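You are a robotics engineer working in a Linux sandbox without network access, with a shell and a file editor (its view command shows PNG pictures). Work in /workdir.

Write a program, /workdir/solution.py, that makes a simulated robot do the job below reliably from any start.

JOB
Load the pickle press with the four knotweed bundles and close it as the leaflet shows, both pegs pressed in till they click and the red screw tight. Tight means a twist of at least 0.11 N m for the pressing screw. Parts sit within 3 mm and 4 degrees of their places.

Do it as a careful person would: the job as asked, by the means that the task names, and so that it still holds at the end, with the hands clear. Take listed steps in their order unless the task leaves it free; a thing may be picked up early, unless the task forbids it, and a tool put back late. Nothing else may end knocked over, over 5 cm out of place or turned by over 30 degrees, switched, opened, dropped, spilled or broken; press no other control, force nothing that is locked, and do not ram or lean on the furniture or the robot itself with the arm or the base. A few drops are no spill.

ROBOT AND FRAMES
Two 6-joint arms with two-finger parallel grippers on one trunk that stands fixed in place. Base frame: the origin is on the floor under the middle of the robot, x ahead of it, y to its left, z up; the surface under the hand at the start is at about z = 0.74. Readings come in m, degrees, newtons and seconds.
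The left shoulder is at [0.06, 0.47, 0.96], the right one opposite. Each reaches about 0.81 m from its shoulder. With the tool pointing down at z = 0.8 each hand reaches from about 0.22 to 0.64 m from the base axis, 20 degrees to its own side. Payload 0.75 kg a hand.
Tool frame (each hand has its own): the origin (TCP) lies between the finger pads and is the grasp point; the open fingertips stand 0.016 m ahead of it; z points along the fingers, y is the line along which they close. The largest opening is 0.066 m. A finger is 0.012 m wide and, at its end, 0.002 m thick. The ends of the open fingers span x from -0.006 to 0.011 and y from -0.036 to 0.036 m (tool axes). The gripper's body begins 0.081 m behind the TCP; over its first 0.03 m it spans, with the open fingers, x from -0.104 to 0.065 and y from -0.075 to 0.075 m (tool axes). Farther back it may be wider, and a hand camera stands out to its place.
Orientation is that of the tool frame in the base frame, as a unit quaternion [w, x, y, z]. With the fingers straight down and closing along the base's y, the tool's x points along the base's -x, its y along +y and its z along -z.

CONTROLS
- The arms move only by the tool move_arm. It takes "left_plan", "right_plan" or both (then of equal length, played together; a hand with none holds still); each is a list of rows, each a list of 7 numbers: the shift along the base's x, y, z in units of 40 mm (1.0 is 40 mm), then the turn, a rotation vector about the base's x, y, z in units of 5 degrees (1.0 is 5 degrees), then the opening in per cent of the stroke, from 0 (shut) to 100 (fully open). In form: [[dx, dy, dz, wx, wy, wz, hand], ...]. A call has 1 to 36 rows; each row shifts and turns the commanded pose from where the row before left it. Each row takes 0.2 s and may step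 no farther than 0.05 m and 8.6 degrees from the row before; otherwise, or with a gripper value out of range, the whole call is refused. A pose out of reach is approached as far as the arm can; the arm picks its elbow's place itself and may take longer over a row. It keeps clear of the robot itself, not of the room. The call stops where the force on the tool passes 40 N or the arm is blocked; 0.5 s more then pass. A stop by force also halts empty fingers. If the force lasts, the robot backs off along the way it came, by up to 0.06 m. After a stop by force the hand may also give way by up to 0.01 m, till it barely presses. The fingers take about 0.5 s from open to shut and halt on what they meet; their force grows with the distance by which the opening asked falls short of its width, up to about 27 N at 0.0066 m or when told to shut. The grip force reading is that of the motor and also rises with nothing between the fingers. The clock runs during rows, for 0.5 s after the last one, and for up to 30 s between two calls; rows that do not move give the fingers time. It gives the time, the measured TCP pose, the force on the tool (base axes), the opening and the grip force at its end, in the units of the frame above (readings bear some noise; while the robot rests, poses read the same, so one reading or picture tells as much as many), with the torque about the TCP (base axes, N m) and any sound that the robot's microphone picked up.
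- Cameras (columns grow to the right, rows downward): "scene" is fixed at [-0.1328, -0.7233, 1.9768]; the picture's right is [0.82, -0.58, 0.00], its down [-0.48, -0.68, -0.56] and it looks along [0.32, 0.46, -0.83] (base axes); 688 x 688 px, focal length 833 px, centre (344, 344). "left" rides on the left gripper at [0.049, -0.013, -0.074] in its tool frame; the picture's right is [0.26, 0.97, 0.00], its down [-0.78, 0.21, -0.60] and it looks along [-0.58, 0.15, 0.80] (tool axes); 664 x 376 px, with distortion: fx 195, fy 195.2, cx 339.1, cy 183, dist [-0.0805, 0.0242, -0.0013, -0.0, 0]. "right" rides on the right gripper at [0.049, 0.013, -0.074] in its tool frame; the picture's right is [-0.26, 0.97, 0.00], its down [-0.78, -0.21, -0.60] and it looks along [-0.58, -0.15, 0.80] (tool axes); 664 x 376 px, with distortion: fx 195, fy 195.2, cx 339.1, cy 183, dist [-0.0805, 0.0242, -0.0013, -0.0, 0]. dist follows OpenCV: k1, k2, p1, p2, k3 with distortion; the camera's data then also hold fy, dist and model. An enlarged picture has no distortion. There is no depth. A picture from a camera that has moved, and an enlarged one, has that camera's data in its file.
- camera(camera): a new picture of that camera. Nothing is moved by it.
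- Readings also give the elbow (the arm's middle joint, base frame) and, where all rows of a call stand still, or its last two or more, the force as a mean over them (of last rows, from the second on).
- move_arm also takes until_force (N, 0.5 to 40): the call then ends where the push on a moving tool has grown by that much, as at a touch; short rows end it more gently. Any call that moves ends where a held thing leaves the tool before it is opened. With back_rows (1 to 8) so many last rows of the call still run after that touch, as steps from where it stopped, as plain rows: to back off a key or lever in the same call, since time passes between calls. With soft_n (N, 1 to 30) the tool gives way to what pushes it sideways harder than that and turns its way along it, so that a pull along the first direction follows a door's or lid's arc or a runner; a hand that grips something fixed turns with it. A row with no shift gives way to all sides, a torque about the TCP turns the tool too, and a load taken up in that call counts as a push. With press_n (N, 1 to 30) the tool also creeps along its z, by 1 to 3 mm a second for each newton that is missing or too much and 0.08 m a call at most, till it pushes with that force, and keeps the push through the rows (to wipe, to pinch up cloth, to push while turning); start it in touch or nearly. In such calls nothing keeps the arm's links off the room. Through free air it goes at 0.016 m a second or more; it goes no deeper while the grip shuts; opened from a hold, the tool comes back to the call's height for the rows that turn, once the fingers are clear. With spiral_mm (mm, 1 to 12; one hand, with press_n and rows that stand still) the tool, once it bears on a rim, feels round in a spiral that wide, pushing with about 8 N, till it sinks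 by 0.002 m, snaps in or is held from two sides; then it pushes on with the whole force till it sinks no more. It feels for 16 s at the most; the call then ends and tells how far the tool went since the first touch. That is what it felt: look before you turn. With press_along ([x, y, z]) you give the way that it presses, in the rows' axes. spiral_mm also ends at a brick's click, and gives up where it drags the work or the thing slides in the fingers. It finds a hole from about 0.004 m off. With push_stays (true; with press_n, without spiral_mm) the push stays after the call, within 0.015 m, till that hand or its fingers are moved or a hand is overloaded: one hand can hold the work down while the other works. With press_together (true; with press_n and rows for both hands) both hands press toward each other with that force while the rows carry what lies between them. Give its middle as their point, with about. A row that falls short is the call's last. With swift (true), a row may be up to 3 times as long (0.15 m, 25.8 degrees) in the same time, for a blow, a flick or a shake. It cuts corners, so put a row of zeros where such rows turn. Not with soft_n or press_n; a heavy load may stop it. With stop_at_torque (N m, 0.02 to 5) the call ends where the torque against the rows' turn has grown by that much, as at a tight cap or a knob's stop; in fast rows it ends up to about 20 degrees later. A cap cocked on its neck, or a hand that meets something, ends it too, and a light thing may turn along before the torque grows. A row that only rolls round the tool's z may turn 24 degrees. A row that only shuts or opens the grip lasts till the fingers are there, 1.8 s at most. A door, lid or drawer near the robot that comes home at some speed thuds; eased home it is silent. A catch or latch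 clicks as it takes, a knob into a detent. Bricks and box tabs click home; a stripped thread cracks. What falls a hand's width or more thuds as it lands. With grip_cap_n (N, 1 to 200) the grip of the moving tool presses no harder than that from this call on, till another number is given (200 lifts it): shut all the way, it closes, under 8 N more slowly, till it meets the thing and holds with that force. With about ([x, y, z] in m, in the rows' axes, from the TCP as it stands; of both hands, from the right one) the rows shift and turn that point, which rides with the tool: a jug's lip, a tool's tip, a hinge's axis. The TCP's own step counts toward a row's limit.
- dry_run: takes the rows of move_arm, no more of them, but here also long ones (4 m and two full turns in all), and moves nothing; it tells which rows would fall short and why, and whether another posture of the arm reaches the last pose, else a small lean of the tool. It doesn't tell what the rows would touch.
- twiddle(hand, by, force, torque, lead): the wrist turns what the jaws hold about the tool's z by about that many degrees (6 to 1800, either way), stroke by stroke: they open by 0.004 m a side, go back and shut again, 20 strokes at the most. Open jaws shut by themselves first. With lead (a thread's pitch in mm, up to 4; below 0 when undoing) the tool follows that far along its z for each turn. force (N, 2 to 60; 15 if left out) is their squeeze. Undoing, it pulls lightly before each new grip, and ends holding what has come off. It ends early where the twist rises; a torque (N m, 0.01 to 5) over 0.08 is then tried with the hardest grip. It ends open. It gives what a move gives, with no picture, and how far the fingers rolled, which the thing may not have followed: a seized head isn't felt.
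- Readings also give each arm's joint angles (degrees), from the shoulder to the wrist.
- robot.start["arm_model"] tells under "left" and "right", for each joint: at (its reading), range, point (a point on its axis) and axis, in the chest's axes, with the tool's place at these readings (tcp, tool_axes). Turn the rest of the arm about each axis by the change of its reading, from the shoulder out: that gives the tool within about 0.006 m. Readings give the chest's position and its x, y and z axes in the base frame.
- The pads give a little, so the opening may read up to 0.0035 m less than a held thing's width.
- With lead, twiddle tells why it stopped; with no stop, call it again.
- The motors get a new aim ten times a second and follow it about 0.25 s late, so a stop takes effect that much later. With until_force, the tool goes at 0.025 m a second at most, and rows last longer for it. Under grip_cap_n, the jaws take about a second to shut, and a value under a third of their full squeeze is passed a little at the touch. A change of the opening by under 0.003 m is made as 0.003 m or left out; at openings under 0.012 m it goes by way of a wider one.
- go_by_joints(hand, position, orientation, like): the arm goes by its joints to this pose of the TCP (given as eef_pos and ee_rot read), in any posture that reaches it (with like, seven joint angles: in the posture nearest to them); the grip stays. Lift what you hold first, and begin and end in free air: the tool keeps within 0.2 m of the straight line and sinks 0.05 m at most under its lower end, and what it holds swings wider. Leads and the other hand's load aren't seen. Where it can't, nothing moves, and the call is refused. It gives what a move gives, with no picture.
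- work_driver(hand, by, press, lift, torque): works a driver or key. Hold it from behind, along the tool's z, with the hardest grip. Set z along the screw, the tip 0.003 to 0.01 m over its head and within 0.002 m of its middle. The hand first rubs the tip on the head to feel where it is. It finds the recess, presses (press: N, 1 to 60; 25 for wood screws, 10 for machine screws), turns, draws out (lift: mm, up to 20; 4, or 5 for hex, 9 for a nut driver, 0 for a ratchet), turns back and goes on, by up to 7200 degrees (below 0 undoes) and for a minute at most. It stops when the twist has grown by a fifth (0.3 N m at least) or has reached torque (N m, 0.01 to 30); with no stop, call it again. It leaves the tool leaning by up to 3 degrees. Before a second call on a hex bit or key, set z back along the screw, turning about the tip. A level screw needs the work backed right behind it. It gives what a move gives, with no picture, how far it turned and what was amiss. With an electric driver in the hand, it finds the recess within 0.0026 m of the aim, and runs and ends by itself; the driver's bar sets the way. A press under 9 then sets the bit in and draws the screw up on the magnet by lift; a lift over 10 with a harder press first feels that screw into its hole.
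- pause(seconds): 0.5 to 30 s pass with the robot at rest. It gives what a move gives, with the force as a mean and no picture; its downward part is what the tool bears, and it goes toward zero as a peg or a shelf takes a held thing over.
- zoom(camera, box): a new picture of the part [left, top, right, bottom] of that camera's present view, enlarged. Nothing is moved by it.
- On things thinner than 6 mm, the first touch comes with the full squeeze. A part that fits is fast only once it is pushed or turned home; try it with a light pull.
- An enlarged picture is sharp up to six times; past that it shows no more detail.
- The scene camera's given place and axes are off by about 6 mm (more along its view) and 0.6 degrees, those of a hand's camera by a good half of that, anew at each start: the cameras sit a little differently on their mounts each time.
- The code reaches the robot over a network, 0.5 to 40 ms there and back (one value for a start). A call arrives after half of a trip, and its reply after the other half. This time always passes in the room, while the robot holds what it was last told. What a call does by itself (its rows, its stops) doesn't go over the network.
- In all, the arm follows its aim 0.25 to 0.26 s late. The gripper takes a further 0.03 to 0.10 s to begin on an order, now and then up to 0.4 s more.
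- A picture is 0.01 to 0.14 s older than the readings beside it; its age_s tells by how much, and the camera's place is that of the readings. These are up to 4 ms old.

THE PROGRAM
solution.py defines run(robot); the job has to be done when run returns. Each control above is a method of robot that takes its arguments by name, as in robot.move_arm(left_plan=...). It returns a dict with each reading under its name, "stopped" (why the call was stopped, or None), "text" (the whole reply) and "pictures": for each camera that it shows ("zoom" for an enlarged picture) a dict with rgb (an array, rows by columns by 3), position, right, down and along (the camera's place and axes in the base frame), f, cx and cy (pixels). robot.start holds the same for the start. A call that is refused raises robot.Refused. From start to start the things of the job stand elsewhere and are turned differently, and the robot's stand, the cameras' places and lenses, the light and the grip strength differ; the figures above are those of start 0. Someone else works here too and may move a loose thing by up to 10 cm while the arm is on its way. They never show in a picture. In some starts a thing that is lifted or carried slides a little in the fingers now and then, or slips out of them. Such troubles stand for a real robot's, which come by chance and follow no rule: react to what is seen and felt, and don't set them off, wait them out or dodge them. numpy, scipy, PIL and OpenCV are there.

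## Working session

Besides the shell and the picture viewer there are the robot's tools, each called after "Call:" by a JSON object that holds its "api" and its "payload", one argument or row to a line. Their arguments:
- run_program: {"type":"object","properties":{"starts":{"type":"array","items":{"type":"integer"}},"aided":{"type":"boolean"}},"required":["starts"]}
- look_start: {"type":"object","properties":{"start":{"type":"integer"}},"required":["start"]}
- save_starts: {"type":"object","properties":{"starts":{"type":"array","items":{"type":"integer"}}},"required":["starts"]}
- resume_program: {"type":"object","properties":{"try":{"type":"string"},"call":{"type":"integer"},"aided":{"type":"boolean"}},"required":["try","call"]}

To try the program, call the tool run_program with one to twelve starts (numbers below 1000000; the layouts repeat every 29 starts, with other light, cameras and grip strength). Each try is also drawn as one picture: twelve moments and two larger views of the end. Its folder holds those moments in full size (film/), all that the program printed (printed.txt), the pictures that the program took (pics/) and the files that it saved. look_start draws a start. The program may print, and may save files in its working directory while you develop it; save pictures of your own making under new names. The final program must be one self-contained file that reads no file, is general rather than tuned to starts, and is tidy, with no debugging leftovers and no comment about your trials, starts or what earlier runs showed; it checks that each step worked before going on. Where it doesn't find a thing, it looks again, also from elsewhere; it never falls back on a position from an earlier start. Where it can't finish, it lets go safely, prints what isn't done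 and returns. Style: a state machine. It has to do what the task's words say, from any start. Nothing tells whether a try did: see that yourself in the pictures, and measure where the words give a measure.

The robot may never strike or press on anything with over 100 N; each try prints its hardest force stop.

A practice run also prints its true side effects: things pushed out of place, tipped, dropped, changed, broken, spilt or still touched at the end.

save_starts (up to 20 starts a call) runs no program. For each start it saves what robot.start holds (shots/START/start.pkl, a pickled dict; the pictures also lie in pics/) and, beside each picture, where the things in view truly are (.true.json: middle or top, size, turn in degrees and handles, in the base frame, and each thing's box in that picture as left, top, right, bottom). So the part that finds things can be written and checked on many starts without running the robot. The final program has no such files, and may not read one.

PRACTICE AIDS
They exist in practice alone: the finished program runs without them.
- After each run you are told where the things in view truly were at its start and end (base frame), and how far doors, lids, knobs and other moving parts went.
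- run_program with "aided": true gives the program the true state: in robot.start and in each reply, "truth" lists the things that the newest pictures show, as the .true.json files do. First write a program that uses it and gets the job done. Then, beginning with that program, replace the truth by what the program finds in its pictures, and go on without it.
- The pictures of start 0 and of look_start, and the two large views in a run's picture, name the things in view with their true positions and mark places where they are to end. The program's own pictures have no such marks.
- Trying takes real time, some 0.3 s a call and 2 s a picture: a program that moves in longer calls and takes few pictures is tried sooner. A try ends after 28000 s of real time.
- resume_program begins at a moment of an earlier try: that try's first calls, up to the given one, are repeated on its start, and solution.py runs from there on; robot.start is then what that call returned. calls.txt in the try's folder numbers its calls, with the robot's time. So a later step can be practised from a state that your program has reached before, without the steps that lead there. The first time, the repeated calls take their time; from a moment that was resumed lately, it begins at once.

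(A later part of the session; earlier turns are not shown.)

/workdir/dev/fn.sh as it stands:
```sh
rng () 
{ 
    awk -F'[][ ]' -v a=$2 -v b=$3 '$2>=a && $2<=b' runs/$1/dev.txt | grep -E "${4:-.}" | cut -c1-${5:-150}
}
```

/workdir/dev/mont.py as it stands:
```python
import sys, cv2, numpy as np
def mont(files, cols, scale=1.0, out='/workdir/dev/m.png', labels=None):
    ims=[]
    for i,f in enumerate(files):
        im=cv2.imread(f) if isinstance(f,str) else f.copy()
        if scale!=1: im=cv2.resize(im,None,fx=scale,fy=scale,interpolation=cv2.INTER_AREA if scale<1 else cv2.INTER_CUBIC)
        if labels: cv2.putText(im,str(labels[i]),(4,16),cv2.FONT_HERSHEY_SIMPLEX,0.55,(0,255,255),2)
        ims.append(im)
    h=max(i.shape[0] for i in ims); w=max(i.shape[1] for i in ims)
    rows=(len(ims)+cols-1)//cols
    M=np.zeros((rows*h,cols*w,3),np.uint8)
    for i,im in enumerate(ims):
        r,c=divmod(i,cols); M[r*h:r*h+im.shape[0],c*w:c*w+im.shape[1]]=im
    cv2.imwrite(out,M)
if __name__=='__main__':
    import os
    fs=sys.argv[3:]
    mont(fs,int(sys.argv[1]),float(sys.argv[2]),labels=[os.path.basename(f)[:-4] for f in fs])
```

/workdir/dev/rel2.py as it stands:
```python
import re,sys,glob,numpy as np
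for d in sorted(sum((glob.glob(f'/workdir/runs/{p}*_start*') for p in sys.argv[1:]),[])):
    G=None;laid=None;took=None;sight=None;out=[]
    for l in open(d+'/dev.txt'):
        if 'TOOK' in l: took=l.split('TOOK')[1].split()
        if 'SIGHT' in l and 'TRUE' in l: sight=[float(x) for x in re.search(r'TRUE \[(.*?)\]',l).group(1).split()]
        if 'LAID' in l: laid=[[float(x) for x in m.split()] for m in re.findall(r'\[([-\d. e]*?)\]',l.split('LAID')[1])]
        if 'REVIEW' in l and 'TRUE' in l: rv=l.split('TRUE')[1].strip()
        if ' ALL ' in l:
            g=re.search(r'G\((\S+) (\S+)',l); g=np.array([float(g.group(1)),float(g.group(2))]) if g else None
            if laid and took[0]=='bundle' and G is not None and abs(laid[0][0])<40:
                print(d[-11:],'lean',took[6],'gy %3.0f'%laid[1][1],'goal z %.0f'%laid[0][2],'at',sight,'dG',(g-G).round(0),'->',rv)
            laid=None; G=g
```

```bash
cd /workdir; grep EFFORTS runs/057*/dev.txt | cut -c1-150; echo; grep EFFORTS runs/056*/dev.txt | cut -c1-150; . dev/fn.sh; rng 057_start1 690 840 'PRINT|TOOK|grip|FOUND|RUMM|inhand|UNSEEN|SIGHT|STOP|direct|relay|WATCH|travel|lowered' 170 | head -90
```

```text
runs/057_start1/dev.txt:[58 49] EFFORTS 53.4 47.8 [ 0.37 -0.04] 2.0 now [ 0.41 -0.03] 1.0 19
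runs/057_start16/dev.txt:[50 47] EFFORTS 54.2 42.3 [0.4  0.07] 141.0 now [0.47 0.08] 1.0 97
runs/057_start19/dev.txt:[44 14] EFFORTS 126.4 118.8 [ 0.47 -0.  ] 19.0 now [ 0.48 -0.01] 176.0 15
runs/057_start2/dev.txt:[51 14] EFFORTS 55.0 48.0 [0.38 0.1 ] -2.0 now [0.42 0.11] 13.0 68
runs/057_start24/dev.txt:[50 50] EFFORTS 133.6 64.4 [ 0.42 -0.02] -1.0 now [0.52 0.07] 98.0 51
runs/057_start25/dev.txt:[44 13] EFFORTS 43.1 39.9 [0.38 0.09] -2.0 now [0.4 0.1] 123.0 122
runs/057_start27/dev.txt:[125 155] EFFORTS 44.8 38.5 [0.37 0.1 ] -3.0 now [0.42 0.1 ] 85.0 68

runs/056_start0/dev.txt:[37 14] EFFORTS 110.0 38.8 [0.38 0.05] -2.0 now [0.45 0.02] 83.0 78
runs/056_start19/dev.txt:[44 14] EFFORTS 122.1 114.8 [ 0.47 -0.01] 19.0 now [ 0.48 -0.01] 176.0 15
runs/056_start19/dev.txt:[442 567] EFFORTS 105.1 105.1 [0.48 0.02] -160.0 now [0.48 0.02] -160.0 2
runs/056_start21/dev.txt:[43 14] EFFORTS 117.5 37.7 [0.38 0.05] 80.0 now [0.49 0.04] 144.0 66
runs/056_start24/dev.txt:[50 59] EFFORTS 129.8 60.4 [ 0.42 -0.02] -1.0 now [0.52 0.07] 98.0 51
runs/056_start24/dev.txt:[328 381] EFFORTS 108.3 66.3 [0.48 0.07] 59.0 now [0.42 0.01] -178.0 52
runs/056_start24/dev.txt:[361 446] EFFORTS 121.7 108.9 [ 0.42 -0.02] -1.0 now [0.47 0.08] -121.0 14
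runs/056_start25/dev.txt:[44 13] EFFORTS 40.5 37.2 [0.38 0.09] -2.0 now [0.4 0.1] 123.0 122
runs/056_start26/dev.txt:[32 13] EFFORTS 43.2 37.5 [0.35 0.09] 137.0 now [0.4  0.09] 1.0 31
runs/056_start27/dev.txt:[127 164] EFFORTS 42.2 36.1 [0.37 0.1 ] -3.0 now [0.42 0.11] 85.0 69
runs/056_start28/dev.txt:[31 13] EFFORTS 57.3 42.6 [0.38 0.04] 99.0 now [0.47 0.08] 177.0 60
[690 916] travel right [ 0.41 -0.38  0.8 ] q [ -3.  53. 107.  47.  55.  49.] bias [ 4.5 -9.2 -1.7  2.7 -2.2 -3.2]
[696 923] grip right 0.0 -> 18.6 30.8
[698 925] inhand right True [-0.9 -0.  -1.4  0.1  1.2  0.1]
[698 925] TOOK peg right yaw lean roll -90 40 0 cost 4.0
[698 925] direct 3.9
[699 929] travel left [0.35 0.06 0.94] q [-46.  58.  80. -32.  52.  71.] bias [-2.8  4.  -1.6 -0.4  1.5 -0.8]
[700 929] WATCHER left
[701 933] STOP stopped in row 10 (right hand): the held thing left the tool; the commanded pose is now the measured one
[702 934] PRINT Trying to press both pegs in till they click: the peg slipped out of the fingers
[703 938] travel left [0.09 0.24 1.  ] q [-83. 102. 112.   0.  79.  -3.] bias [-2.9  2.3  0.5 -0.5  1.3 -0.8]
[704 944] travel right [ 0.1  -0.25  1.  ] q [ 83. 102. 113.  -0.  78.   3.] bias [ 4.9 -8.8 -0.7  2.  -1.9 -3. ]
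[719 952] travel right [ 0.23 -0.18  0.93] q [ 69.  85. 114. -16.  50.  49.] bias [ 4.9 -8.8 -0.7  2.  -1.9 -3. ]
[733 952] FOUND right peg [ 0.33 -0.38  0.76] err [ 17.1 -12.9  -3.5] yaw -21.8
[733 952] direct 7.2
[734 958] grip right 33.0 -> 33.1 0.2
[735 964] travel right [ 0.32 -0.33  0.82] q [ 51.  57. 110. -35.  68. -65.] bias [ 4.8 -8.8 -3.4  3.  -0.9 -3.3]
[736 964]   UNSEEN right peg
[746 964] PRINT Trying to press both pegs in till they click: the peg is not where it was
[747 969] travel right [ 0.1  -0.25  1.  ] q [ 82. 102. 113.   0.  78.   2.] bias [ 4.8 -8.8 -3.4  3.  -0.9 -3.3]
[762 977] travel right [ 0.3  -0.39  0.92] q [ 23.  96. 125.  -3.  55.   3.] bias [ 4.8 -8.8 -3.4  3.  -0.9 -3.3]
[777 977] RUMMAGE peg (array([ 0.32, -0.38,  0.75]), np.float64(90.0), 'err [  6.7 -14.1  -8.5] yaw 29.4')
[777 977] direct inf
[777 977] relay inf
[777 977] direct 6.3
[778 991] grip right 24.5 -> 24.7 0.0
[779 998] travel right [ 0.37 -0.39  0.82] q [   9.   43.   85.   11.   89. -163.] bias [ 4.6 -8.8 -3.   3.1 -0.9 -3.3]
[782 1000] travel right [ 0.36 -0.39  0.8 ] q [  10.   43.   90.   12.   85. -164.] bias [ 6.1 -9.5 -5.2  2.3 -1.2 -3.1]
[790 1010]   UNSEEN right peg
[791 1011] grip right 0.0 -> 18.6 31.6
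[793 1013]   UNSEEN right peg
[793 1013] inhand right False [-0.6 -0.  -0.4  0.   0.3 -0. ]
[793 1013] TOOK peg right yaw lean roll -90 48 18 cost 6.3
[793 1013] direct 2.5
[794 1017] travel left [0.35 0.09 0.96] q [-42.  63.  82. -32.  57.  73.] bias [-2.9  2.3  0.5 -0.5  1.3 -0.8]
[795 1017] WATCHER left
[797 1030] travel right [0.27 0.07 0.94] q [ 81.  41.  55. -42.  65.  80.] bias [ 6.7 -9.3 -4.7  1.8 -1.5 -2.8]
[799 1033] travel right [ 0.29 -0.03  0.87] q [ 76.  52.  89. -59.  49. 100.] bias [-9.9  1.3 -6.1  3.1  2.3 -0.9]
[802 1037]   UNSEEN right peg
[802 1037] inhand right False [-0. -0. -0.  0.  0.  0.]
[804 1037]   UNSEEN left peg
[804 1037] inhand left False [-0. -0. -0.  0.  0.  0.]
[805 1037] PRINT Trying to press both pegs in till they click: the peg is not to be made out in the fingers
[807 1042] travel right [ 0.23 -0.16  0.88] q [ 83.  73. 120. -63.  48. 114.] bias [-9.  -2.  -6.3  3.2  2.8 -1.8]
[808 1042]   UNSEEN right peg
[808 1042] inhand right False [-0. -0. -0.  0.  0.  0.]
[808 1042] direct 2.5
[809 1044] travel left [0.38 0.05 0.94] q [-42.  47.  62. -33.  71.  88.] bias [-2.6  1.9  1.2 -0.6  0.9 -0.9]
[810 1044] WATCHER left
[811 1049] travel right [0.27 0.07 0.94] q [ 81.  41.  57. -47.  65.  82.] bias [-9.  -2.2 -6.3  3.3  2.8 -1.8]
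[813 1053] travel right [ 0.29 -0.03  0.87] q [ 76.  51.  88. -59.  49. 100.] bias [-9.8 -1.1 -4.2  3.2  2.5 -0.7]
[816 1057]   UNSEEN right peg
[816 1057] inhand right False [-0. -0. -0.  0.  0.  0.]
[818 1057]   UNSEEN left peg
[818 1057] inhand left False [-0. -0. -0.  0.  0.  0.]
[819 1057] PRINT Trying to press both pegs in till they click: the peg is not to be made out in the fingers
[821 1061] travel right [ 0.23 -0.16  0.88] q [ 83.  72. 120. -64.  48. 115.] bias [-9.3 -3.5 -6.1  3.3  2.9 -1.6]
[823 1061]   UNSEEN right peg
[823 1061] inhand right False [ 0.5 -0.1  0.9  0.1 -0.1 -0.2]
[823 1061] direct 2.0
[824 1063] travel left [0.39 0.07 0.96] q [-39.  49.  60. -32.  76.  88.] bias [-1.9  1.9  3.2 -1.   1.1 -1. ]
[825 1063] WATCHER left
[826 1067] travel right [0.31 0.08 0.87] q [ 77.  32.  54. -49.  59.  84.] bias [-9.3 -3.5 -6.1  3.3  2.9 -1.6]
[828 1069] travel right [ 0.29 -0.03  0.87] q [ 76.  51.  89. -58.  49. 100.] bias [-8.1 -2.  -5.   3.4  2.4 -1.1]
[831 1073]   UNSEEN right peg
[831 1073] inhand right False [-0. -0. -0.  0.  0.  0.]
[833 1073]   UNSEEN left peg
[833 1073] inhand left False [-0. -0. -0.  0.  0.  0.]
[834 1073] PRINT Trying to press both pegs in till they click: the peg is not to be made out in the fingers
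[836 1078] travel right [ 0.23 -0.16  0.88] q [ 83.  73. 120. -64.  48. 114.] bias [-8.9 -4.1 -6.2  3.3  2.9 -1.6]
[836 1078] direct inf
[836 1078] PRINT Trying to press both pegs in till they click: there is no place to put the peg down
[836 1078] direct inf
[836 1078] PRINT Trying to press both pegs in till they click: there is no place to put the peg down
[837 1083] travel left [0.09 0.24 1.  ] q [-83. 102. 113.   0.  80.  -3.] bias [-2.3  2.3  3.4 -1.1  1.1 -1. ]
[837 1083] direct inf
[837 1083] direct inf
[837 1083] direct inf
```

```bash
cd /workdir; . dev/fn.sh; rng 057_start1 719 793 'measure|refit|examine|cands' 170 | head -70; ls runs/057_start1/v | sed -n '/^07[2-9]/p' | tr '\n' ' '
```

```text
[724 952] cands [0.31 0.31 0.3  0.27 0.26 0.25 0.25 0.25] t 1045
[725 952]  measure right peg span 11/20 match 0.54 mk 0.00 shown 1.00 surp 1.0 [ -1.4   1.2   4.8  -0.   -0.  -27.4] err [ 184.6 -148.5   -8.2] yaw -47.4
[725 952] examine peg -0.21 [ 0.5  -0.52  0.75]
[726 952]  measure right peg span 11/20 match 0.37 mk 0.00 shown 1.00 surp 0.6 [ 4.9 -3.1 -4.7  2.7  0.3 -1.3] err [ 52.9 -69.5 -11.7] yaw -50.6
[726 952] examine peg -0.38 [ 0.36 -0.43  0.75]
[727 952]  measure right peg span 11/20 match 0.69 mk 0.00 shown 1.00 surp 1.1 [-14.4  13.8   8.9  -0.5  -0.4  -1.2] err [ 21.6 -16.5   3.9] yaw -21.2
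[727 952] examine peg -0.06 [ 0.35 -0.4   0.75]
[728 952]  measure right peg span 11/20 match 0.59 mk 0.00 shown 1.01 surp 1.2 [ 18.  -14.   -9.4  -3.4   1.9   9.4] err [228.  -94.4 -19.8] yaw -88.5
[728 952] examine peg -0.16 [ 0.53 -0.45  0.75]
[729 952]  measure right peg span 11/20 match 0.44 mk 0.00 shown 1.00 surp 0.7 [ 4.5 -3.4 -6.  -0.3 -0.   2.3] err [ 16.5  10.9 -11. ] yaw -66.4
[729 952] examine peg -0.31 [ 0.33 -0.35  0.75]
[730 952]  measure right peg span 11/20 match 0.24 mk 0.00 shown 1.02 surp 0.7 [ 9.1 -1.1  1.4  0.1  0.5 20.9] err [ 19.1 -94.1 -10.2] yaw 20.3
[730 952] examine peg -0.51 [ 0.33 -0.46  0.75]
[731 952]  measure right peg span 11/20 match 0.30 mk 0.00 shown 1.01 surp 0.2 [-4.  -9.9  0.6  0.  -0.1  2.9] err [  8.  202.5  -4.4] yaw 41.3
[731 952] examine peg -0.45 [ 0.33 -0.15  0.75]
[732 952]  measure right peg span 11/20 match 0.41 mk 0.00 shown 0.99 surp 0.5 [-1.1 -5.   0.2  0.2 -0.1 13.9] err [ 26.9 -19.3  -4.8] yaw -69.4
[732 952] examine peg -0.34 [ 0.34 -0.38  0.75]
[733 952]  measure right peg span 11/20 match 0.27 mk 0.00 shown 1.01 surp 0.5 [ -0.1 -11.8   1.4   1.8   0.8 -10.7] err [-208.6  184.9  -64.3] yaw -75.0
[733 952] examine peg -0.48 [0.29 0.18 0.75]
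[736 964]  measure right peg span 26/4 match 0.32 mk 0.00 shown 1.00 surp 0.4 [-2.8  0.1 -0.8  0.  -0.1  0. ] err [ 14.3 -12.9  -4.2] yaw -21.8
[741 964] cands [0.37 0.34 0.34 0.3  0.23 0.22 0.19 0.18] t 1058
[742 964]  measure right peg span 11/20 match 0.39 mk 0.00 shown 0.99 surp 1.3 [  1.7  -3.8 -12.8   0.2  -0.2   4.5] err [ 16.8 -20.8 -17.8] yaw -88.4
[742 964] examine peg -0.36 [ 0.33 -0.38  0.75]
[743 964]  measure right peg span 11/20 match 0.42 mk 0.00 shown 1.00 surp 1.3 [ -0.3  -2.5 -12.6   0.1   0.    3.4] err [ 16.8   0.6 -17.6] yaw -65.4
[743 964] examine peg -0.33 [ 0.33 -0.36  0.75]
[744 964]  measure right peg span 11/20 match 0.35 mk 0.00 shown 1.01 surp 1.6 [  0.9  -9.4 -15.6   0.1   0.1   2.1] err [ 34.  -56.3 -20.6] yaw -66.6
[744 964] examine peg -0.40 [ 0.35 -0.41  0.75]
[745 964]  measure right peg span 11/20 match 0.31 mk 0.00 shown 1.00 surp 0.8 [ 1.  -3.2 -7.5 -0.1  0.1  2. ] err [ 90.1 -62.1 -12.5] yaw -81.2
[745 964] examine peg -0.44 [ 0.41 -0.43  0.75]
[746 964]  measure right peg span 11/20 match 0.19 mk 0.00 shown 1.00 surp 0.9 [  5.   -6.6  -5.9   0.1  -0.1 -17.2] err [ 94.2 -45.5 -10.9] yaw 74.6
[746 964] examine peg -0.56 [ 0.41 -0.41  0.75]
[752 969] cands [0.37 0.34 0.28 0.26 0.26 0.25 0.24 0.24] t 1069
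[753 969]  measure scene peg span 11/20 match 0.42 mk 0.00 shown 1.00 surp 0.1 [-1.7 -2.7  0.4 -0.   0.  -1.9] err [-2.3 -2.7 -4.6] yaw 75.4
[753 969] examine peg -0.33 [ 0.32 -0.37  0.75]
[754 969]  measure scene peg span 11/20 match 0.33 mk 0.00 shown 1.00 surp 0.2 [-2.  -0.7  0.9  0.   0.  -4.4] err [152.  -44.7  -4.1] yaw 29.0
[754 969] examine peg -0.42 [ 0.47 -0.41  0.75]
[755 969]  measure scene peg span 11/20 match 0.27 mk 0.00 shown 1.00 surp 0.5 [ 2.2  2.1  0.1 -0.   0.  15.2] err [ 287.  -156.9  -68.9] yaw -73.3
[755 969] examine peg -0.48 [ 0.78 -0.19  0.75]
[756 969]  measure scene peg span 11/20 match 0.56 mk 0.00 shown 1.00 surp 0.2 [ 0.6  3.9  0.2 -0.   0.   4.1] err [120.9 705.4 -68.8] yaw 80.9
[756 969] examine peg -0.19 [0.62 0.69 0.75]
[757 969]  measure scene peg span 11/20 match 0.23 mk 0.00 shown 1.00 surp 0.2 [ 0.2 -0.4 -0.6  0.  -0.   4.2] err [ 334.8 -234.4  -13.6] yaw 23.0
[757 969] examine peg -0.46 [ 0.65 -0.6   0.75]
[758 969]  measure scene peg span 11/20 match 0.25 mk 0.00 shown 1.00 surp 0.4 [ -0.3  -1.2   0.4   0.    0.  -10.6] err [ 13.  -51.2  -4.6] yaw -84.1
[758 969] examine peg -0.50 [ 0.33 -0.42  0.75]
[759 969]  measure scene peg span 11/20 match 0.32 mk 0.00 shown 1.00 surp 0.2 [ 2.3  0.8  0.6 -0.  -0.   4.5] err [ 387.  -251.2  -12.4] yaw 72.1
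[759 969] examine peg -0.43 [ 0.7  -0.62  0.75]
[760 969]  measure scene peg span 11/20 match 0.27 mk 0.00 shown 1.00 surp 0.2 [ -3.2 -10.1  -0.3  -0.    0.   -1.5] err [ 70.8 -50.1  -5.3] yaw 61.1
[760 969] examine peg -0.48 [ 0.39 -0.41  0.75]
[761 969]  measure scene peg span 11/20 match 0.26 mk 0.00 shown 1.00 surp 0.2 [ 4.7  0.  -0.3 -0.   0.   4.9] err [ 296.7 -238.   -13.3] yaw 33.5
[761 969] examine peg -0.49 [ 0.61 -0.6   0.75]
[767 977] cands [0.52 0.29 0.25 0.24 0.22 0.22 0.22 0.21] t 1082
[768 977]  measure right peg span 10/12 match 0.75 mk 0.00 shown 1.00 surp 0.6 [ 1.1  0.6 -6.5 -0.   2.5 -5.7] err [  8.8 -13.6 -14.5] yaw 42.3
[769 977]  measure right peg span 10/12 match 0.33 mk 0.00 shown 1.02 surp 0.7 [ 1.3 -1.9 -2.5  6.   3.2 12.2] err [ 75.9 -50.   -8.1] yaw -27.4
[769 977] cands [0.45 0.25 0.25 0.25 0.24 0.24 0.23 0.21] t 1086
[770 977]  measure right peg span 10/12 match 0.79 mk 0.00 shown 1.00 surp 1.2 [  2.5   0.8 -10.1   0.   11.4  -0.6] err [  4.6 -14.6  -2. ] yaw 37.5
[771 977]  measure right peg span 10/12 match 0.59 mk 0.00 shown 0.52 surp 1.2 [ 10.   -0.2 -11.3  -0.5  -2.6  21.3] err [118.  -59.6  -3.3] yaw 59.6
[771 977] cands [0.4  0.28 0.24 0.23 0.23 0.21 0.21 0.21] t 1089
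[772 977]  measure right peg span 10/12 match 0.75 mk 0.00 shown 0.99 surp 2.1 [  6.9   1.7 -21.    3.7  15.2   3. ] err [  3.1 -14.9   3.1] yaw 31.0
[773 977]  measure right peg span 10/12 match 0.22 mk 0.00 shown 0.98 surp 0.4 [ 2.2  1.1 -3.3  2.8  2.2 -3. ] err [ 51.7 -44.3  23.1] yaw -23.0
[773 977] cands [0.29 0.28 0.27 0.24 0.24 0.23 0.22 0.21] t 1092
[774 977]  measure right peg span 10/12 match 0.61 mk 0.00 shown 0.98 surp 0.7 [ 5.7 -0.1 -7.6  0.4 -3.8 -1.7] err [117.7 -56.5  32.5] yaw 12.2
[775 977]  measure right peg span 10/12 match 0.43 mk 0.00 shown 1.00 surp 0.7 [ 4.1 -1.3 -7.4  0.7 -1.7 -7.3] err [ 89.2 -52.1  32.7] yaw -37.1
[775 977] cands [0.25 0.25 0.22 0.21 0.21 0.2  0.19 0.19] t 1096
[776 977]  measure right peg span 31/24 match 1.00 mk 0.00 shown 1.00 surp 0.3 [ 0.6  0.1 -1.5 -0.5  1.9  0.8] err [  6.7 -14.1  -8.7] yaw 29.6
[777 977]  measure right peg span 4/15 match 1.00 mk 0.00 shown 1.00 surp 0.2 [ 0.4  0.1 -1.1 -0.   0.3 -0.2] err [  6.9 -14.1  -9.2] yaw 29.3
[780 998]  measure right peg span 40/11 match 0.58 mk 0.00 shown 1.00 surp 0.7 [-1.7  1.9  3.3  0.7 -0.1  0. ] err [  5.  -12.3  -5.2] yaw 29.4
[781 998]  measure right peg span 4/10 match 0.61 mk 0.00 shown 1.00 surp 0.3 [-0.2  0.1 -0.1  0.3  0.1 -0.1] err [  6.5 -13.6  -7.9] yaw 29.4
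[781 998]   refit peg match 0.61 surp 0.3 [-0.2  0.1 -0.1  0.3  0.1 -0.1] err [  6.5 -13.6  -7.9] yaw 29.4
[784 1002]  measure right peg span 11/10 match 0.61 mk 0.00 shown 1.00 surp 0.5 [-0.5 -0.2 -0.7  0.2  0.1 -0.2] err [  6.1 -14.   -8.6] yaw 29.2
[785 1002]  measure right peg span 4/9 match 0.62 mk 0.00 shown 1.00 surp 0.3 [-0.4  0.1 -0.2  0.1 -0.1 -0.1] err [  6.7 -14.3  -8.3] yaw 29.4
0725_right_peg.jpg 0726_right_peg.jpg 0727_right_peg.jpg 0728_right_peg.jpg 0729_right_peg.jpg 0730_right_peg.jpg 0731_right_peg.jpg 0732_right_peg.jpg 0733_right_peg.jpg 0736_right_peg_BAD.jpg 0742_right_peg.jpg 0743_right_peg.jpg 0744_right_peg.jpg 0745_right_peg.jpg 0746_right_peg.jpg 0753_scene_peg.jpg 0754_scene_peg.jpg 0755_scene_peg.jpg 0756_scene_peg.jpg 0757_scene_peg.jpg 0758_scene_peg.jpg 0759_scene_peg.jpg 0760_scene_peg.jpg 0761_scene_peg.jpg 0768_right_peg.jpg 0769_right_peg.jpg 0770_right_peg.jpg 0771_right_peg.jpg 0772_right_peg.jpg 0773_right_peg.jpg 0774_right_peg.jpg 0775_right_peg.jpg 0777_right_peg.jpg 0781_right_peg.jpg 0785_right_peg.jpg 0790_right_peg_BAD.jpg 0793_right_peg_BAD.jpg 0795_left_tub.jpg 0798_right_tub.jpg 
```

```bash
cd /workdir; v=runs/057_start1/v; python3 dev/mont.py 3 0.7 $v/0727* $v/0736* $v/0777* $v/0785* $v/0790* $v/0793*
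```

```text
(no output)
```

View /workdir/dev/m.png

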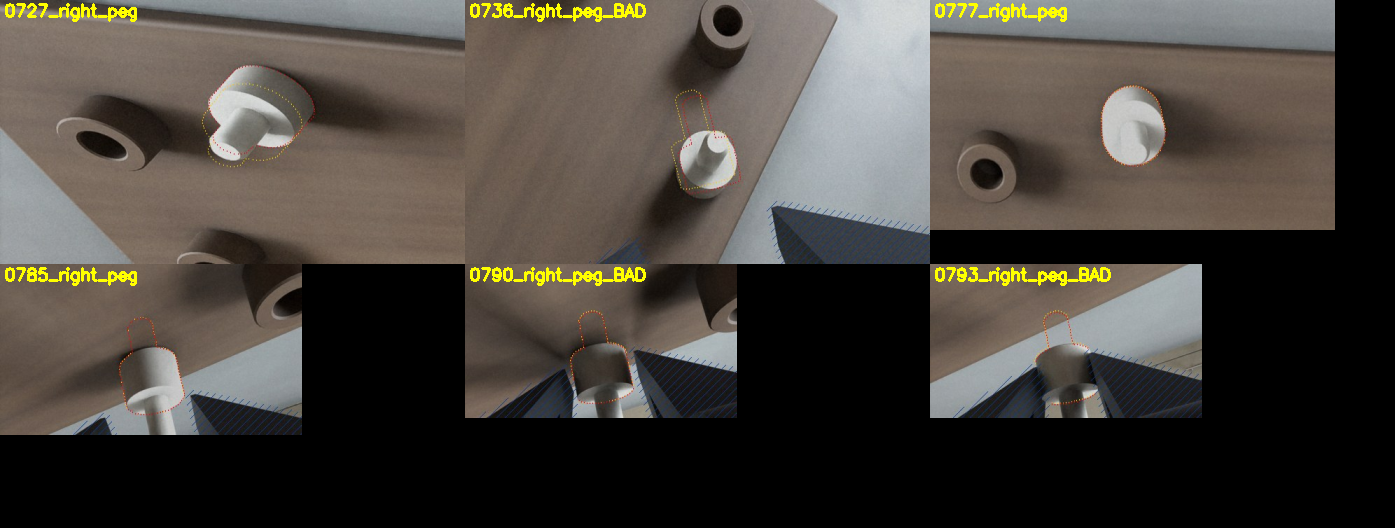

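```bash
cd /workdir; for s in 1 16 19 2 24 25 27; do echo "== $s"; grep -E 'REVIEW.*bundle|TOOK bundle|LAID|PRINT' runs/057_start$s/dev.txt | grep -v 'no hand can' | awk '/TOOK bundle/{t=$5" y"$9" l"$10" r"$11; next} /LAID/{next} /REVIEW/{sub(/REVIEW /,"");sub(/bundle /,""); print t, $0; t="   "}' | cut -c1-130 | awk '!/^    .*True/' ; done
```

```text
== 1
left y90 l16 r23 [217 253] False [61.9 -1.9 21.7] yaw -3.4 tilt 0.3 TRUE [62.  -2.1 22. ] yaw -4 tilt 0
    [226 270] False [62.2 -1.5 21.7] yaw -4.3 tilt 0.1 TRUE [62.  -2.1 22. ] yaw -4 tilt 0
right y-90 l8 r-23 [266 324] True [60.3 -0.2 21.6] yaw 0.0 tilt 0.1 TRUE [61.  -0.1 22. ] yaw 0 tilt 0
left y90 l16 r-23 [375 451] True [-58.7   0.3  21.6] yaw 0.4 tilt 0.4 TRUE [-59.  -1.  22.] yaw 1 tilt 0
left y-90 l32 r0 [438 539] True [22.8  0.2 21.6] yaw 0.4 tilt 0.0 TRUE [23.  -0.4 22. ] yaw 1 tilt 0
left y-90 l-8 r0 [483 599] True [-22.9   1.2  21.6] yaw -0.0 tilt 0.1 TRUE [-23.    0.4  22. ] yaw 0 tilt 123
== 16
left y90 l0 r-23 [193 250] True [60.2  1.4 21.4] yaw 0.6 tilt 0.0 TRUE [59.8  0.8 22. ] yaw 2 tilt 0
left y90 l0 r-23 [255 339] True [-60.8  -0.6  21.8] yaw 0.7 tilt 0.2 TRUE [-61.2  -0.7  22. ] yaw 1 tilt 0
left y-90 l0 r0 [302 410] True [23.6  0.8 21.4] yaw 0.6 tilt 0.1 TRUE [23.6  1.1 22. ] yaw 1 tilt 0
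left y90 l0 r0 [416 579] True [-22.6   1.3  21.6] yaw 0.5 tilt 0.1 TRUE [-22.7   1.   22. ] yaw 0 tilt 0
    [423 588] False [63.3  0.5 21.7] yaw 1.0 tilt 0.1 TRUE [64.   0.4 22. ] yaw 1 tilt 0
    [428 593] False [63.3  0.4 21.7] yaw 1.4 tilt 0.1 TRUE [64.   0.4 22. ] yaw 1 tilt 0
    [433 601] False [63.5  0.3 21.7] yaw 1.4 tilt 0.1 TRUE [64.   0.4 22. ] yaw 1 tilt 0
    [439 611] False [63.6  0.4 21.7] yaw 1.6 tilt 0.1 TRUE [64.   0.4 22. ] yaw 1 tilt 0
    [445 620] False [63.5  0.3 21.7] yaw 1.5 tilt 0.1 TRUE [64.   0.4 22. ] yaw 1 tilt 0
    [451 630] False [63.4  0.3 21.7] yaw 1.4 tilt 0.1 TRUE [64.   0.4 22. ] yaw 1 tilt 0
    [457 640] False [63.5  0.3 21.7] yaw 1.5 tilt 0.1 TRUE [64.   0.4 22. ] yaw 1 tilt 0
    [470 664] False [64.1  0.6 21.7] yaw 1.6 tilt 0.2 TRUE [64.   0.4 22. ] yaw 1 tilt 0
== 19
left y90 l16 r-23 [205 257] False [60.9  2.4 21.6] yaw 1.2 tilt 0.1 TRUE [61.4  2.1 22. ] yaw 1 tilt 0
left y90 l-16 r-23 [286 362] True [-59.2  -1.1  21.5] yaw -0.2 tilt 0.1 TRUE [-58.9  -0.9  22. ] yaw -1 tilt 0
left y90 l24 r0 [331 429] True [23.6 -0.7 21.6] yaw 0.3 tilt 0.0 TRUE [23.4 -0.  22. ] yaw 0 tilt 0
left y90 l24 r0 [384 506] True [-23.7  -1.8  21.6] yaw 0.6 tilt 0.1 TRUE [-22.8  -1.3  22. ] yaw 0 tilt 0
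    [391 521] False [-59.1  -2.2  21.6] yaw 1.2 tilt 0.4 TRUE [-58.3  -2.2  22. ] yaw 1 tilt 0
    [397 525] False [-59.1  -2.5  21.7] yaw 0.9 tilt 0.1 TRUE [-58.3  -2.2  22. ] yaw 1 tilt 0
    [403 532] False [-58.7  -2.7  21.7] yaw 1.0 tilt 0.1 TRUE [-58.3  -2.2  22. ] yaw 1 tilt 0
    [409 539] False [-58.8  -2.7  21.7] yaw 0.9 tilt 0.1 TRUE [-58.3  -2.2  22. ] yaw 1 tilt 0
    [415 545] False [-58.9  -2.6  21.7] yaw 0.9 tilt 0.1 TRUE [-58.3  -2.2  22. ] yaw 1 tilt 0
    [421 552] False [-58.8  -2.7  21.7] yaw 1.1 tilt 0.1 TRUE [-58.3  -2.2  22. ] yaw 1 tilt 0
    [427 560] False [-58.8  -2.7  21.7] yaw 1.0 tilt 0.1 TRUE [-58.3  -2.2  22. ] yaw 1 tilt 0
    [433 567] False [-58.8  -2.8  21.7] yaw 0.9 tilt 0.1 TRUE [-58.3  -2.2  22. ] yaw 1 tilt 0
== 2
left y-90 l0 r-23 [233 297] True [62.2 -0.9 21.8] yaw 0.3 tilt 0.3 TRUE [62.1 -2.8 22. ] yaw 0 tilt 0
left y-90 l0 r-23 [313 405] True [-58.3   0.1  21.9] yaw 0.0 tilt 0.1 TRUE [-59.1   0.9  22. ] yaw 0 tilt 123
left y90 l0 r0 [384 504] False [20.6 -1.6 21.7] yaw 0.1 tilt 0.1 TRUE [20.1 -2.3 22. ] yaw 0 tilt 0
    [391 516] False [20.3 -1.1 21.7] yaw 0.2 tilt 0.1 TRUE [20.1 -2.3 22. ] yaw 0 tilt 0
left y90 l0 r0 [425 561] True [22.8 -1.5 21.5] yaw -0.0 tilt 0.1 TRUE [22.1 -2.2 22. ] yaw -1 tilt 0
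left y90 l0 r0 [472 628] True [-23.2   0.1  21.6] yaw 0.6 tilt 0.1 TRUE [-23.   -0.8  22. ] yaw 0 tilt 0
== 24
left y-90 l16 r-23 [240 315] True [61.7 -0.1 21.7] yaw 1.6 tilt 0.4 TRUE [62.  1. 22.] yaw 3 tilt 0
left y-90 l16 r23 [310 401] False [-58.7   1.5  21.6] yaw 0.8 tilt 0.1 TRUE [-58.   1.  22.] yaw 1 tilt 0
left y90 l24 r0 [381 499] True [24.   0.2 21.6] yaw -0.3 tilt 0.0 TRUE [24.  1. 22.] yaw 0 tilt 0
left y-90 l32 r0 [438 577] True [-23.4  -0.8  21.6] yaw 0.4 tilt 0.1 TRUE [-23.  -1.  22.] yaw 1 tilt 0
== 25
left y-90 l0 r-23 [166 207] True [58.6  1.2 21.5] yaw 1.4 tilt 0.2 TRUE [58.5  1.2 22. ] yaw 2 tilt 0
left y90 l0 r23 [228 292] False [-63.3  -0.1  21.7] yaw 0.3 tilt 0.2 TRUE [-64.3  -1.1  22. ] yaw 1 tilt 0
    [236 303] False [-63.3  -0.5  21.7] yaw 1.0 tilt 0.1 TRUE [-64.3  -1.1  22. ] yaw 1 tilt 0
left y90 l8 r23 [271 344] True [-60.8  -0.2  21.7] yaw 0.2 tilt 0.1 TRUE [-61.6  -0.4  22. ] yaw 0 tilt 0
left y-90 l0 r0 [323 416] True [23.6  0.7 21.7] yaw 1.1 tilt 0.1 TRUE [23.8  0.4 22. ] yaw 1 tilt 0
left y-90 l8 r0 [370 484] True [-21.7   0.7  21.8] yaw 1.6 tilt 0.1 TRUE [-21.9   0.7  22. ] yaw 2 tilt 0
== 27
left y90 l-8 r-23 [272 354] False [64.6  1.2 21.1] yaw 1.1 tilt 3.0 TRUE [64.2  0.6 22. ] yaw 0 tilt 57
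    [281 364] False [64.1  0.9 21.7] yaw -0.5 tilt 0.1 TRUE [64.2  0.6 22. ] yaw 0 tilt 57
left y-90 l8 r23 [321 409] True [59.6  0.5 21.9] yaw 0.0 tilt 0.1 TRUE [60.2  0.2 22. ] yaw 0 tilt 57
left y90 l0 r23 [373 479] True [-60.6  -1.3  21.7] yaw 0.2 tilt 0.3 TRUE [-61.1  -1.3  22. ] yaw 1 tilt 0
left y-90 l0 r0 [420 544] True [22.8  0.1 21.5] yaw 1.1 tilt 0.2 TRUE [23.  1. 22.] yaw 1 tilt 0
left y90 l24 r0 [473 624] True [-23.8  -0.3  21.6] yaw 0.6 tilt 0.1 TRUE [-23.1  -0.   22. ] yaw 1 tilt 0
```

```bash
cd /workdir; . dev/fn.sh; rng 057_start16 300 423 'PRINT|TOOK|grip|SIGHT|STOP|direct|ALL|LAID|lowered|settle|line' 190 | cut -c1-190 | head -80; python3 dev/rel2.py 057 2>&1 | tail -30
```

```text
[302 410] ALL G(-0.8 -0.6 4 y0 t0) B(60.6 1.5 22 y2 t0) B(-59.8 -0.8 22 y1 t0) B(23.6 1.1 22 y1 t0)
[302 410] direct 6.7
[304 419] line left [462.6 111.7 826.6] lag [ 1.2 -1.9  6.5] F [ 0.   0.  -2.9] w 34.5
[305 420] grip left 35.3 -> 34.5 0.1
[311 434] settle left lag [ 1.3 -0.1  1.9] trim [0. 0. 0. 0. 0. 0.]
[314 438] settle left lag [0.4 0.3 0.5] trim [ 0.   0.1 -0.1 -0.1 -0.   0.2]
[315 440] line left [685.2 448.2 764.5] lag [1.1 0.3 0.2] F [-7.5  1.   3. ] w 34.5
[317 441] grip left 0.0 -> 26.5 32.9
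[318 443] line left [682.7 449.  781.1] lag [ 3.5 -0.4  8.7] F [ 5.  -1.3 -3.9] w 26.5
[319 443] TOOK bundle left yaw lean roll 90 0 23 cost 6.7
[319 443] direct inf
[326 460] settle left lag [ 0.5  1.  -0.2] trim [ 0.1  0.3  0.2  0.3 -0.1 -0.2]
[330 460] SIGHT bundle [-22.7  -1.1  96.5] yaw 0.8 tilt 1.1 TRUE [-22.2  -1.2  97. ] yaw 2 tilt 6
[331 462] line left [384.   91.7 825.6] lag [-0.1 -1.7  0.8] F [-0.8 -0.9  2.2] w 26.2
[332 464] line left [384.4  92.  809.6] lag [-0.5 -2.   0.8] F [-0.1 -1.1  2.4] w 26.2
[333 466] line left [384.8  91.5 796. ] lag [-0.9 -1.5  0.4] F [ 0.8 -0.9  1.8] w 26.2
[333 466] lowered 7.6
[337 466] SIGHT bundle [-22.9   2.2  46.7] yaw 0.0 tilt 0.6 TRUE [-22.5   2.4  47. ] yaw 1 tilt 5
[340 472] settle left lag [-1.9  1.9  1.4] trim [-0.2 -0.4  0.2 -0.7 -0.2  0.6]
[344 472] SIGHT bundle [-18.    0.2  37.6] yaw 0.2 tilt 0.1 TRUE [-19.1   1.3  37. ] yaw 1 tilt 6
[347 480] settle left lag [ 2.3 -1.2  2.5] trim [ 0.   0.1  0.   0.9 -0.2 -0.8]
[351 480] SIGHT bundle [-16.6  -1.5  36.4] yaw 0.6 tilt 0.4 TRUE [-16.4  -0.4  36. ] yaw 1 tilt 5
[351 480] PRINT Trying to lay the four bundles on the grid: the left arm cannot follow the way
[352 485] line left [377.5  95.3 842.6] lag [ 0.  -0.3  2.6] F [ 0.7 -0.2 -3.6] w 26.2
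[354 487] direct inf
[354 487] direct 6.5
[359 501] settle left lag [ 0.1 -0.3 -0.6] trim [ 0.2  0.2 -0.2  0.   0.3  0.1]
[361 502] line left [538.9 143.8 771.7] lag [ 0.2 -0.3 -0.8] F [-3.9  2.8  2.4] w 26.2
[362 504] line left [538.9 143.7 768.1] lag [ 0.2 -0.2 -1.2] F [-4.2  1.8  1.3] w 26.2
[363 506] line left [538.9 143.7 762.7] lag [ 0.2 -0.2  0.2] F [-4.7  2.5  2.4] w 26.2
[364 507] line left [539.6 143.1 761.8] lag [-0.5  0.4 -1.9] F [-4.6  2.7  3.7] w 26.2
[365 509] line left [540.5 142.5 760.8] lag [-1.4  1.  -3.9] F [-4.   2.   4.5] w 26.0
[365 509] lowered -2.1
[366 510] line left [541.  143.6 763.6] lag [-0.5 -1.1 -0.9] F [-0.1 -0.4 -2.2] w 26.0
[367 511] grip left 31.5 -> 31.0 0.1
[368 513] line left [530.1 164.9 799.2] lag [-0.  -1.4  3.3] F [ 4.8 -2.8 -4.1] w 31.0
[368 513] direct 4.2
[369 518] grip left 41.0 -> 41.0 0.0
[374 524] settle left lag [1.3 0.4 1.2] trim [0. 0. 0. 0. 0. 0.]
[378 531] settle left lag [-0.2  0.3  0.2] trim [ 0.1  0.1 -0.   0.1 -0.1  0. ]
[379 533] line left [517.5 122.7 762.9] lag [ 0.9 -0.6  1.8] F [-1.3  0.6  1.7] w 41.0
[381 534] grip left 0.0 -> 27.5 32.7
[382 536] line left [516.1 122.8 778.9] lag [ 2.1 -1.   7.8] F [ 0.  -0.2 -3.5] w 27.5
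[383 536] TOOK bundle left yaw lean roll 90 0 0 cost 4.2
[383 536] direct 1.3
[391 556] settle left lag [-0.1  0.2  0.3] trim [-0.   0.1 -0.1  0.   0.   0. ]
[395 556] SIGHT bundle [-22.7   0.2  96.3] yaw 0.2 tilt 0.8 TRUE [-22.    0.2  96. ] yaw 0 tilt 1
[396 560] line left [393.6 115.9 818.4] lag [-0.  -0.7  0.5] F [ 0.7 -0.4  2.2] w 27.5
[397 561] line left [393.7 115.2 802.4] lag [-0.1 -0.   0.5] F [ 0.6 -1.1  1.5] w 27.5
[398 563] line left [393.1 115.6 788.6] lag [ 0.5 -0.4  0.3] F [ 0.2 -0.4  1.2] w 27.5
[398 563] lowered 7.7
[402 563] SIGHT bundle [-23.3  -0.2  40.7] yaw 0.3 tilt 0.2 TRUE [-22.8  -0.4  41. ] yaw 0 tilt 1
[405 571] settle left lag [-1.  -0.3 -0.2] trim [-0.   0.1 -0.2  0.1  0.2 -0. ]
[409 571] SIGHT bundle [-22.5   0.7  33.5] yaw 0.0 tilt 0.2 TRUE [-21.9   1.6  34. ] yaw 0 tilt 1
[410 574] grip left 34.0 -> 34.5 0.2
[411 576] line left [393.6 117.6 823.3] lag [ 0.4 -1.2  3. ] F [ 0.1  0.2 -3.1] w 34.5
[411 576] LAID [-23.1   0.   33.7] grasp [  0.2 -28.3   8.8]
[416 579] ALL G(2.0 -0.9 4 y0 t0) B(64.0 0.4 22 y1 t0) B(-58.4 -1.0 22 y2 t0) B(27.0 0.0 22 y1 t0) B(-22.7 1.0 22 y0 t0)
[421 588] ALL G(2.0 -0.9 4 y0 t0) B(64.0 0.4 22 y1 t0) B(-58.4 -1.0 22 y2 t0) B(27.0 0.0 22 y1 t0) B(-22.7 1.0 22 y0 t0)
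[423 588] ALL G(2.0 -0.9 4 y0 t0) B(64.0 0.4 22 y1 t0) B(-58.4 -1.0 22 y2 t0) B(27.0 0.0 22 y1 t0) B(-22.7 1.0 22 y0 t0)
/057_start1 lean 32 gy  23 goal z 34 at [23.0, -0.4, 33.0] dG [0. 2.] -> [23.  -0.4 22. ] yaw 1 tilt 0
/057_start1 lean -8 gy  30 goal z 39 at [-23.0, 0.4, 39.0] dG [0. 0.] -> [-23.    0.4  22. ] yaw 0 tilt 123
057_start16 lean 0 gy  27 goal z 34 at [24.2, 0.3, 34.0] dG [ 1. -1.] -> [23.6  1.1 22. ] yaw 1 tilt 0
057_start16 lean 0 gy -28 goal z 34 at [-21.9, 1.6, 34.0] dG [ 3. -0.] -> [-22.7   1.   22. ] yaw 0 tilt 0
057_start19 lean 24 gy   8 goal z 39 at [23.4, -0.0, 39.0] dG [0. 0.] -> [23.4 -0.  22. ] yaw 0 tilt 0
057_start19 lean 24 gy   8 goal z 39 at [-22.5, -0.3, 38.0] dG [ 3. -1.] -> [-22.8  -1.3  22. ] yaw 0 tilt 0
/057_start2 lean 0 gy -27 goal z 30 at [21.1, -2.3, 30.0] dG [0. 0.] -> [20.1 -2.3 22. ] yaw 0 tilt 0
/057_start2 lean 0 gy -28 goal z 30 at [23.1, -2.2, 31.0] dG [0. 0.] -> [22.1 -2.2 22. ] yaw -1 tilt 0
/057_start2 lean 0 gy   3 goal z 39 at [-23.0, -0.8, 36.0] dG [0. 0.] -> [-23.   -0.8  22. ] yaw 0 tilt 0
057_start24 lean 24 gy -22 goal z 39 at [24.0, -0.0, 38.0] dG [0. 0.] -> [24.  1. 22.] yaw 0 tilt 0
057_start24 lean 32 gy  23 goal z 39 at [-23.0, -1.0, 38.0] dG [0. 0.] -> [-23.  -1.  22.] yaw 1 tilt 0
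057_start25 lean 0 gy  -3 goal z 39 at [23.8, 0.4, 38.0] dG [0. 0.] -> [23.8  0.4 22. ] yaw 1 tilt 0
057_start25 lean 8 gy  26 goal z 34 at [-24.2, 1.0, 34.0] dG [0. 0.] -> [-21.9   0.7  22. ] yaw 2 tilt 0
057_start27 lean 0 gy  -2 goal z 39 at [23.1, 0.0, 39.0] dG [0. 0.] -> [23.  1. 22.] yaw 1 tilt 0
057_start27 lean 24 gy -23 goal z 39 at [-23.1, -0.0, 39.0] dG [0. 0.] -> [-23.1  -0.   22. ] yaw 1 tilt 0
```

```bash
cd /workdir; grep -h -A1 'TOOK' runs/05[567]*/dev.txt | grep -B1 'direct inf' | grep TOOK | cut -c1-100; echo; grep -h 'TOOK bundle' runs/05[567]*/dev.txt | awk '{print $10<0?-$10:$10}' | sort -n | uniq -c; grep -h -c 'relay' runs/057*/dev.txt | tr '\n' ' '; grep -h 'END t' runs/057*/dev.txt
```

```text
[319 443] TOOK bundle left yaw lean roll 90 0 23 cost 6.7

     46 0
     17 8
     12 16
      7 24
      3 32
2 2 1 2 1 2 2 [853 1112] END t 1174 cpu 268
[857 1280] END t 1238 cpu 265
[727 989] END t 1036 cpu 210
[903 1289] END t 1227 cpu 251
[786 1073] END t 1078 cpu 213
[746 1091] END t 1076 cpu 201
[819 1191] END t 1172 cpu 257
```

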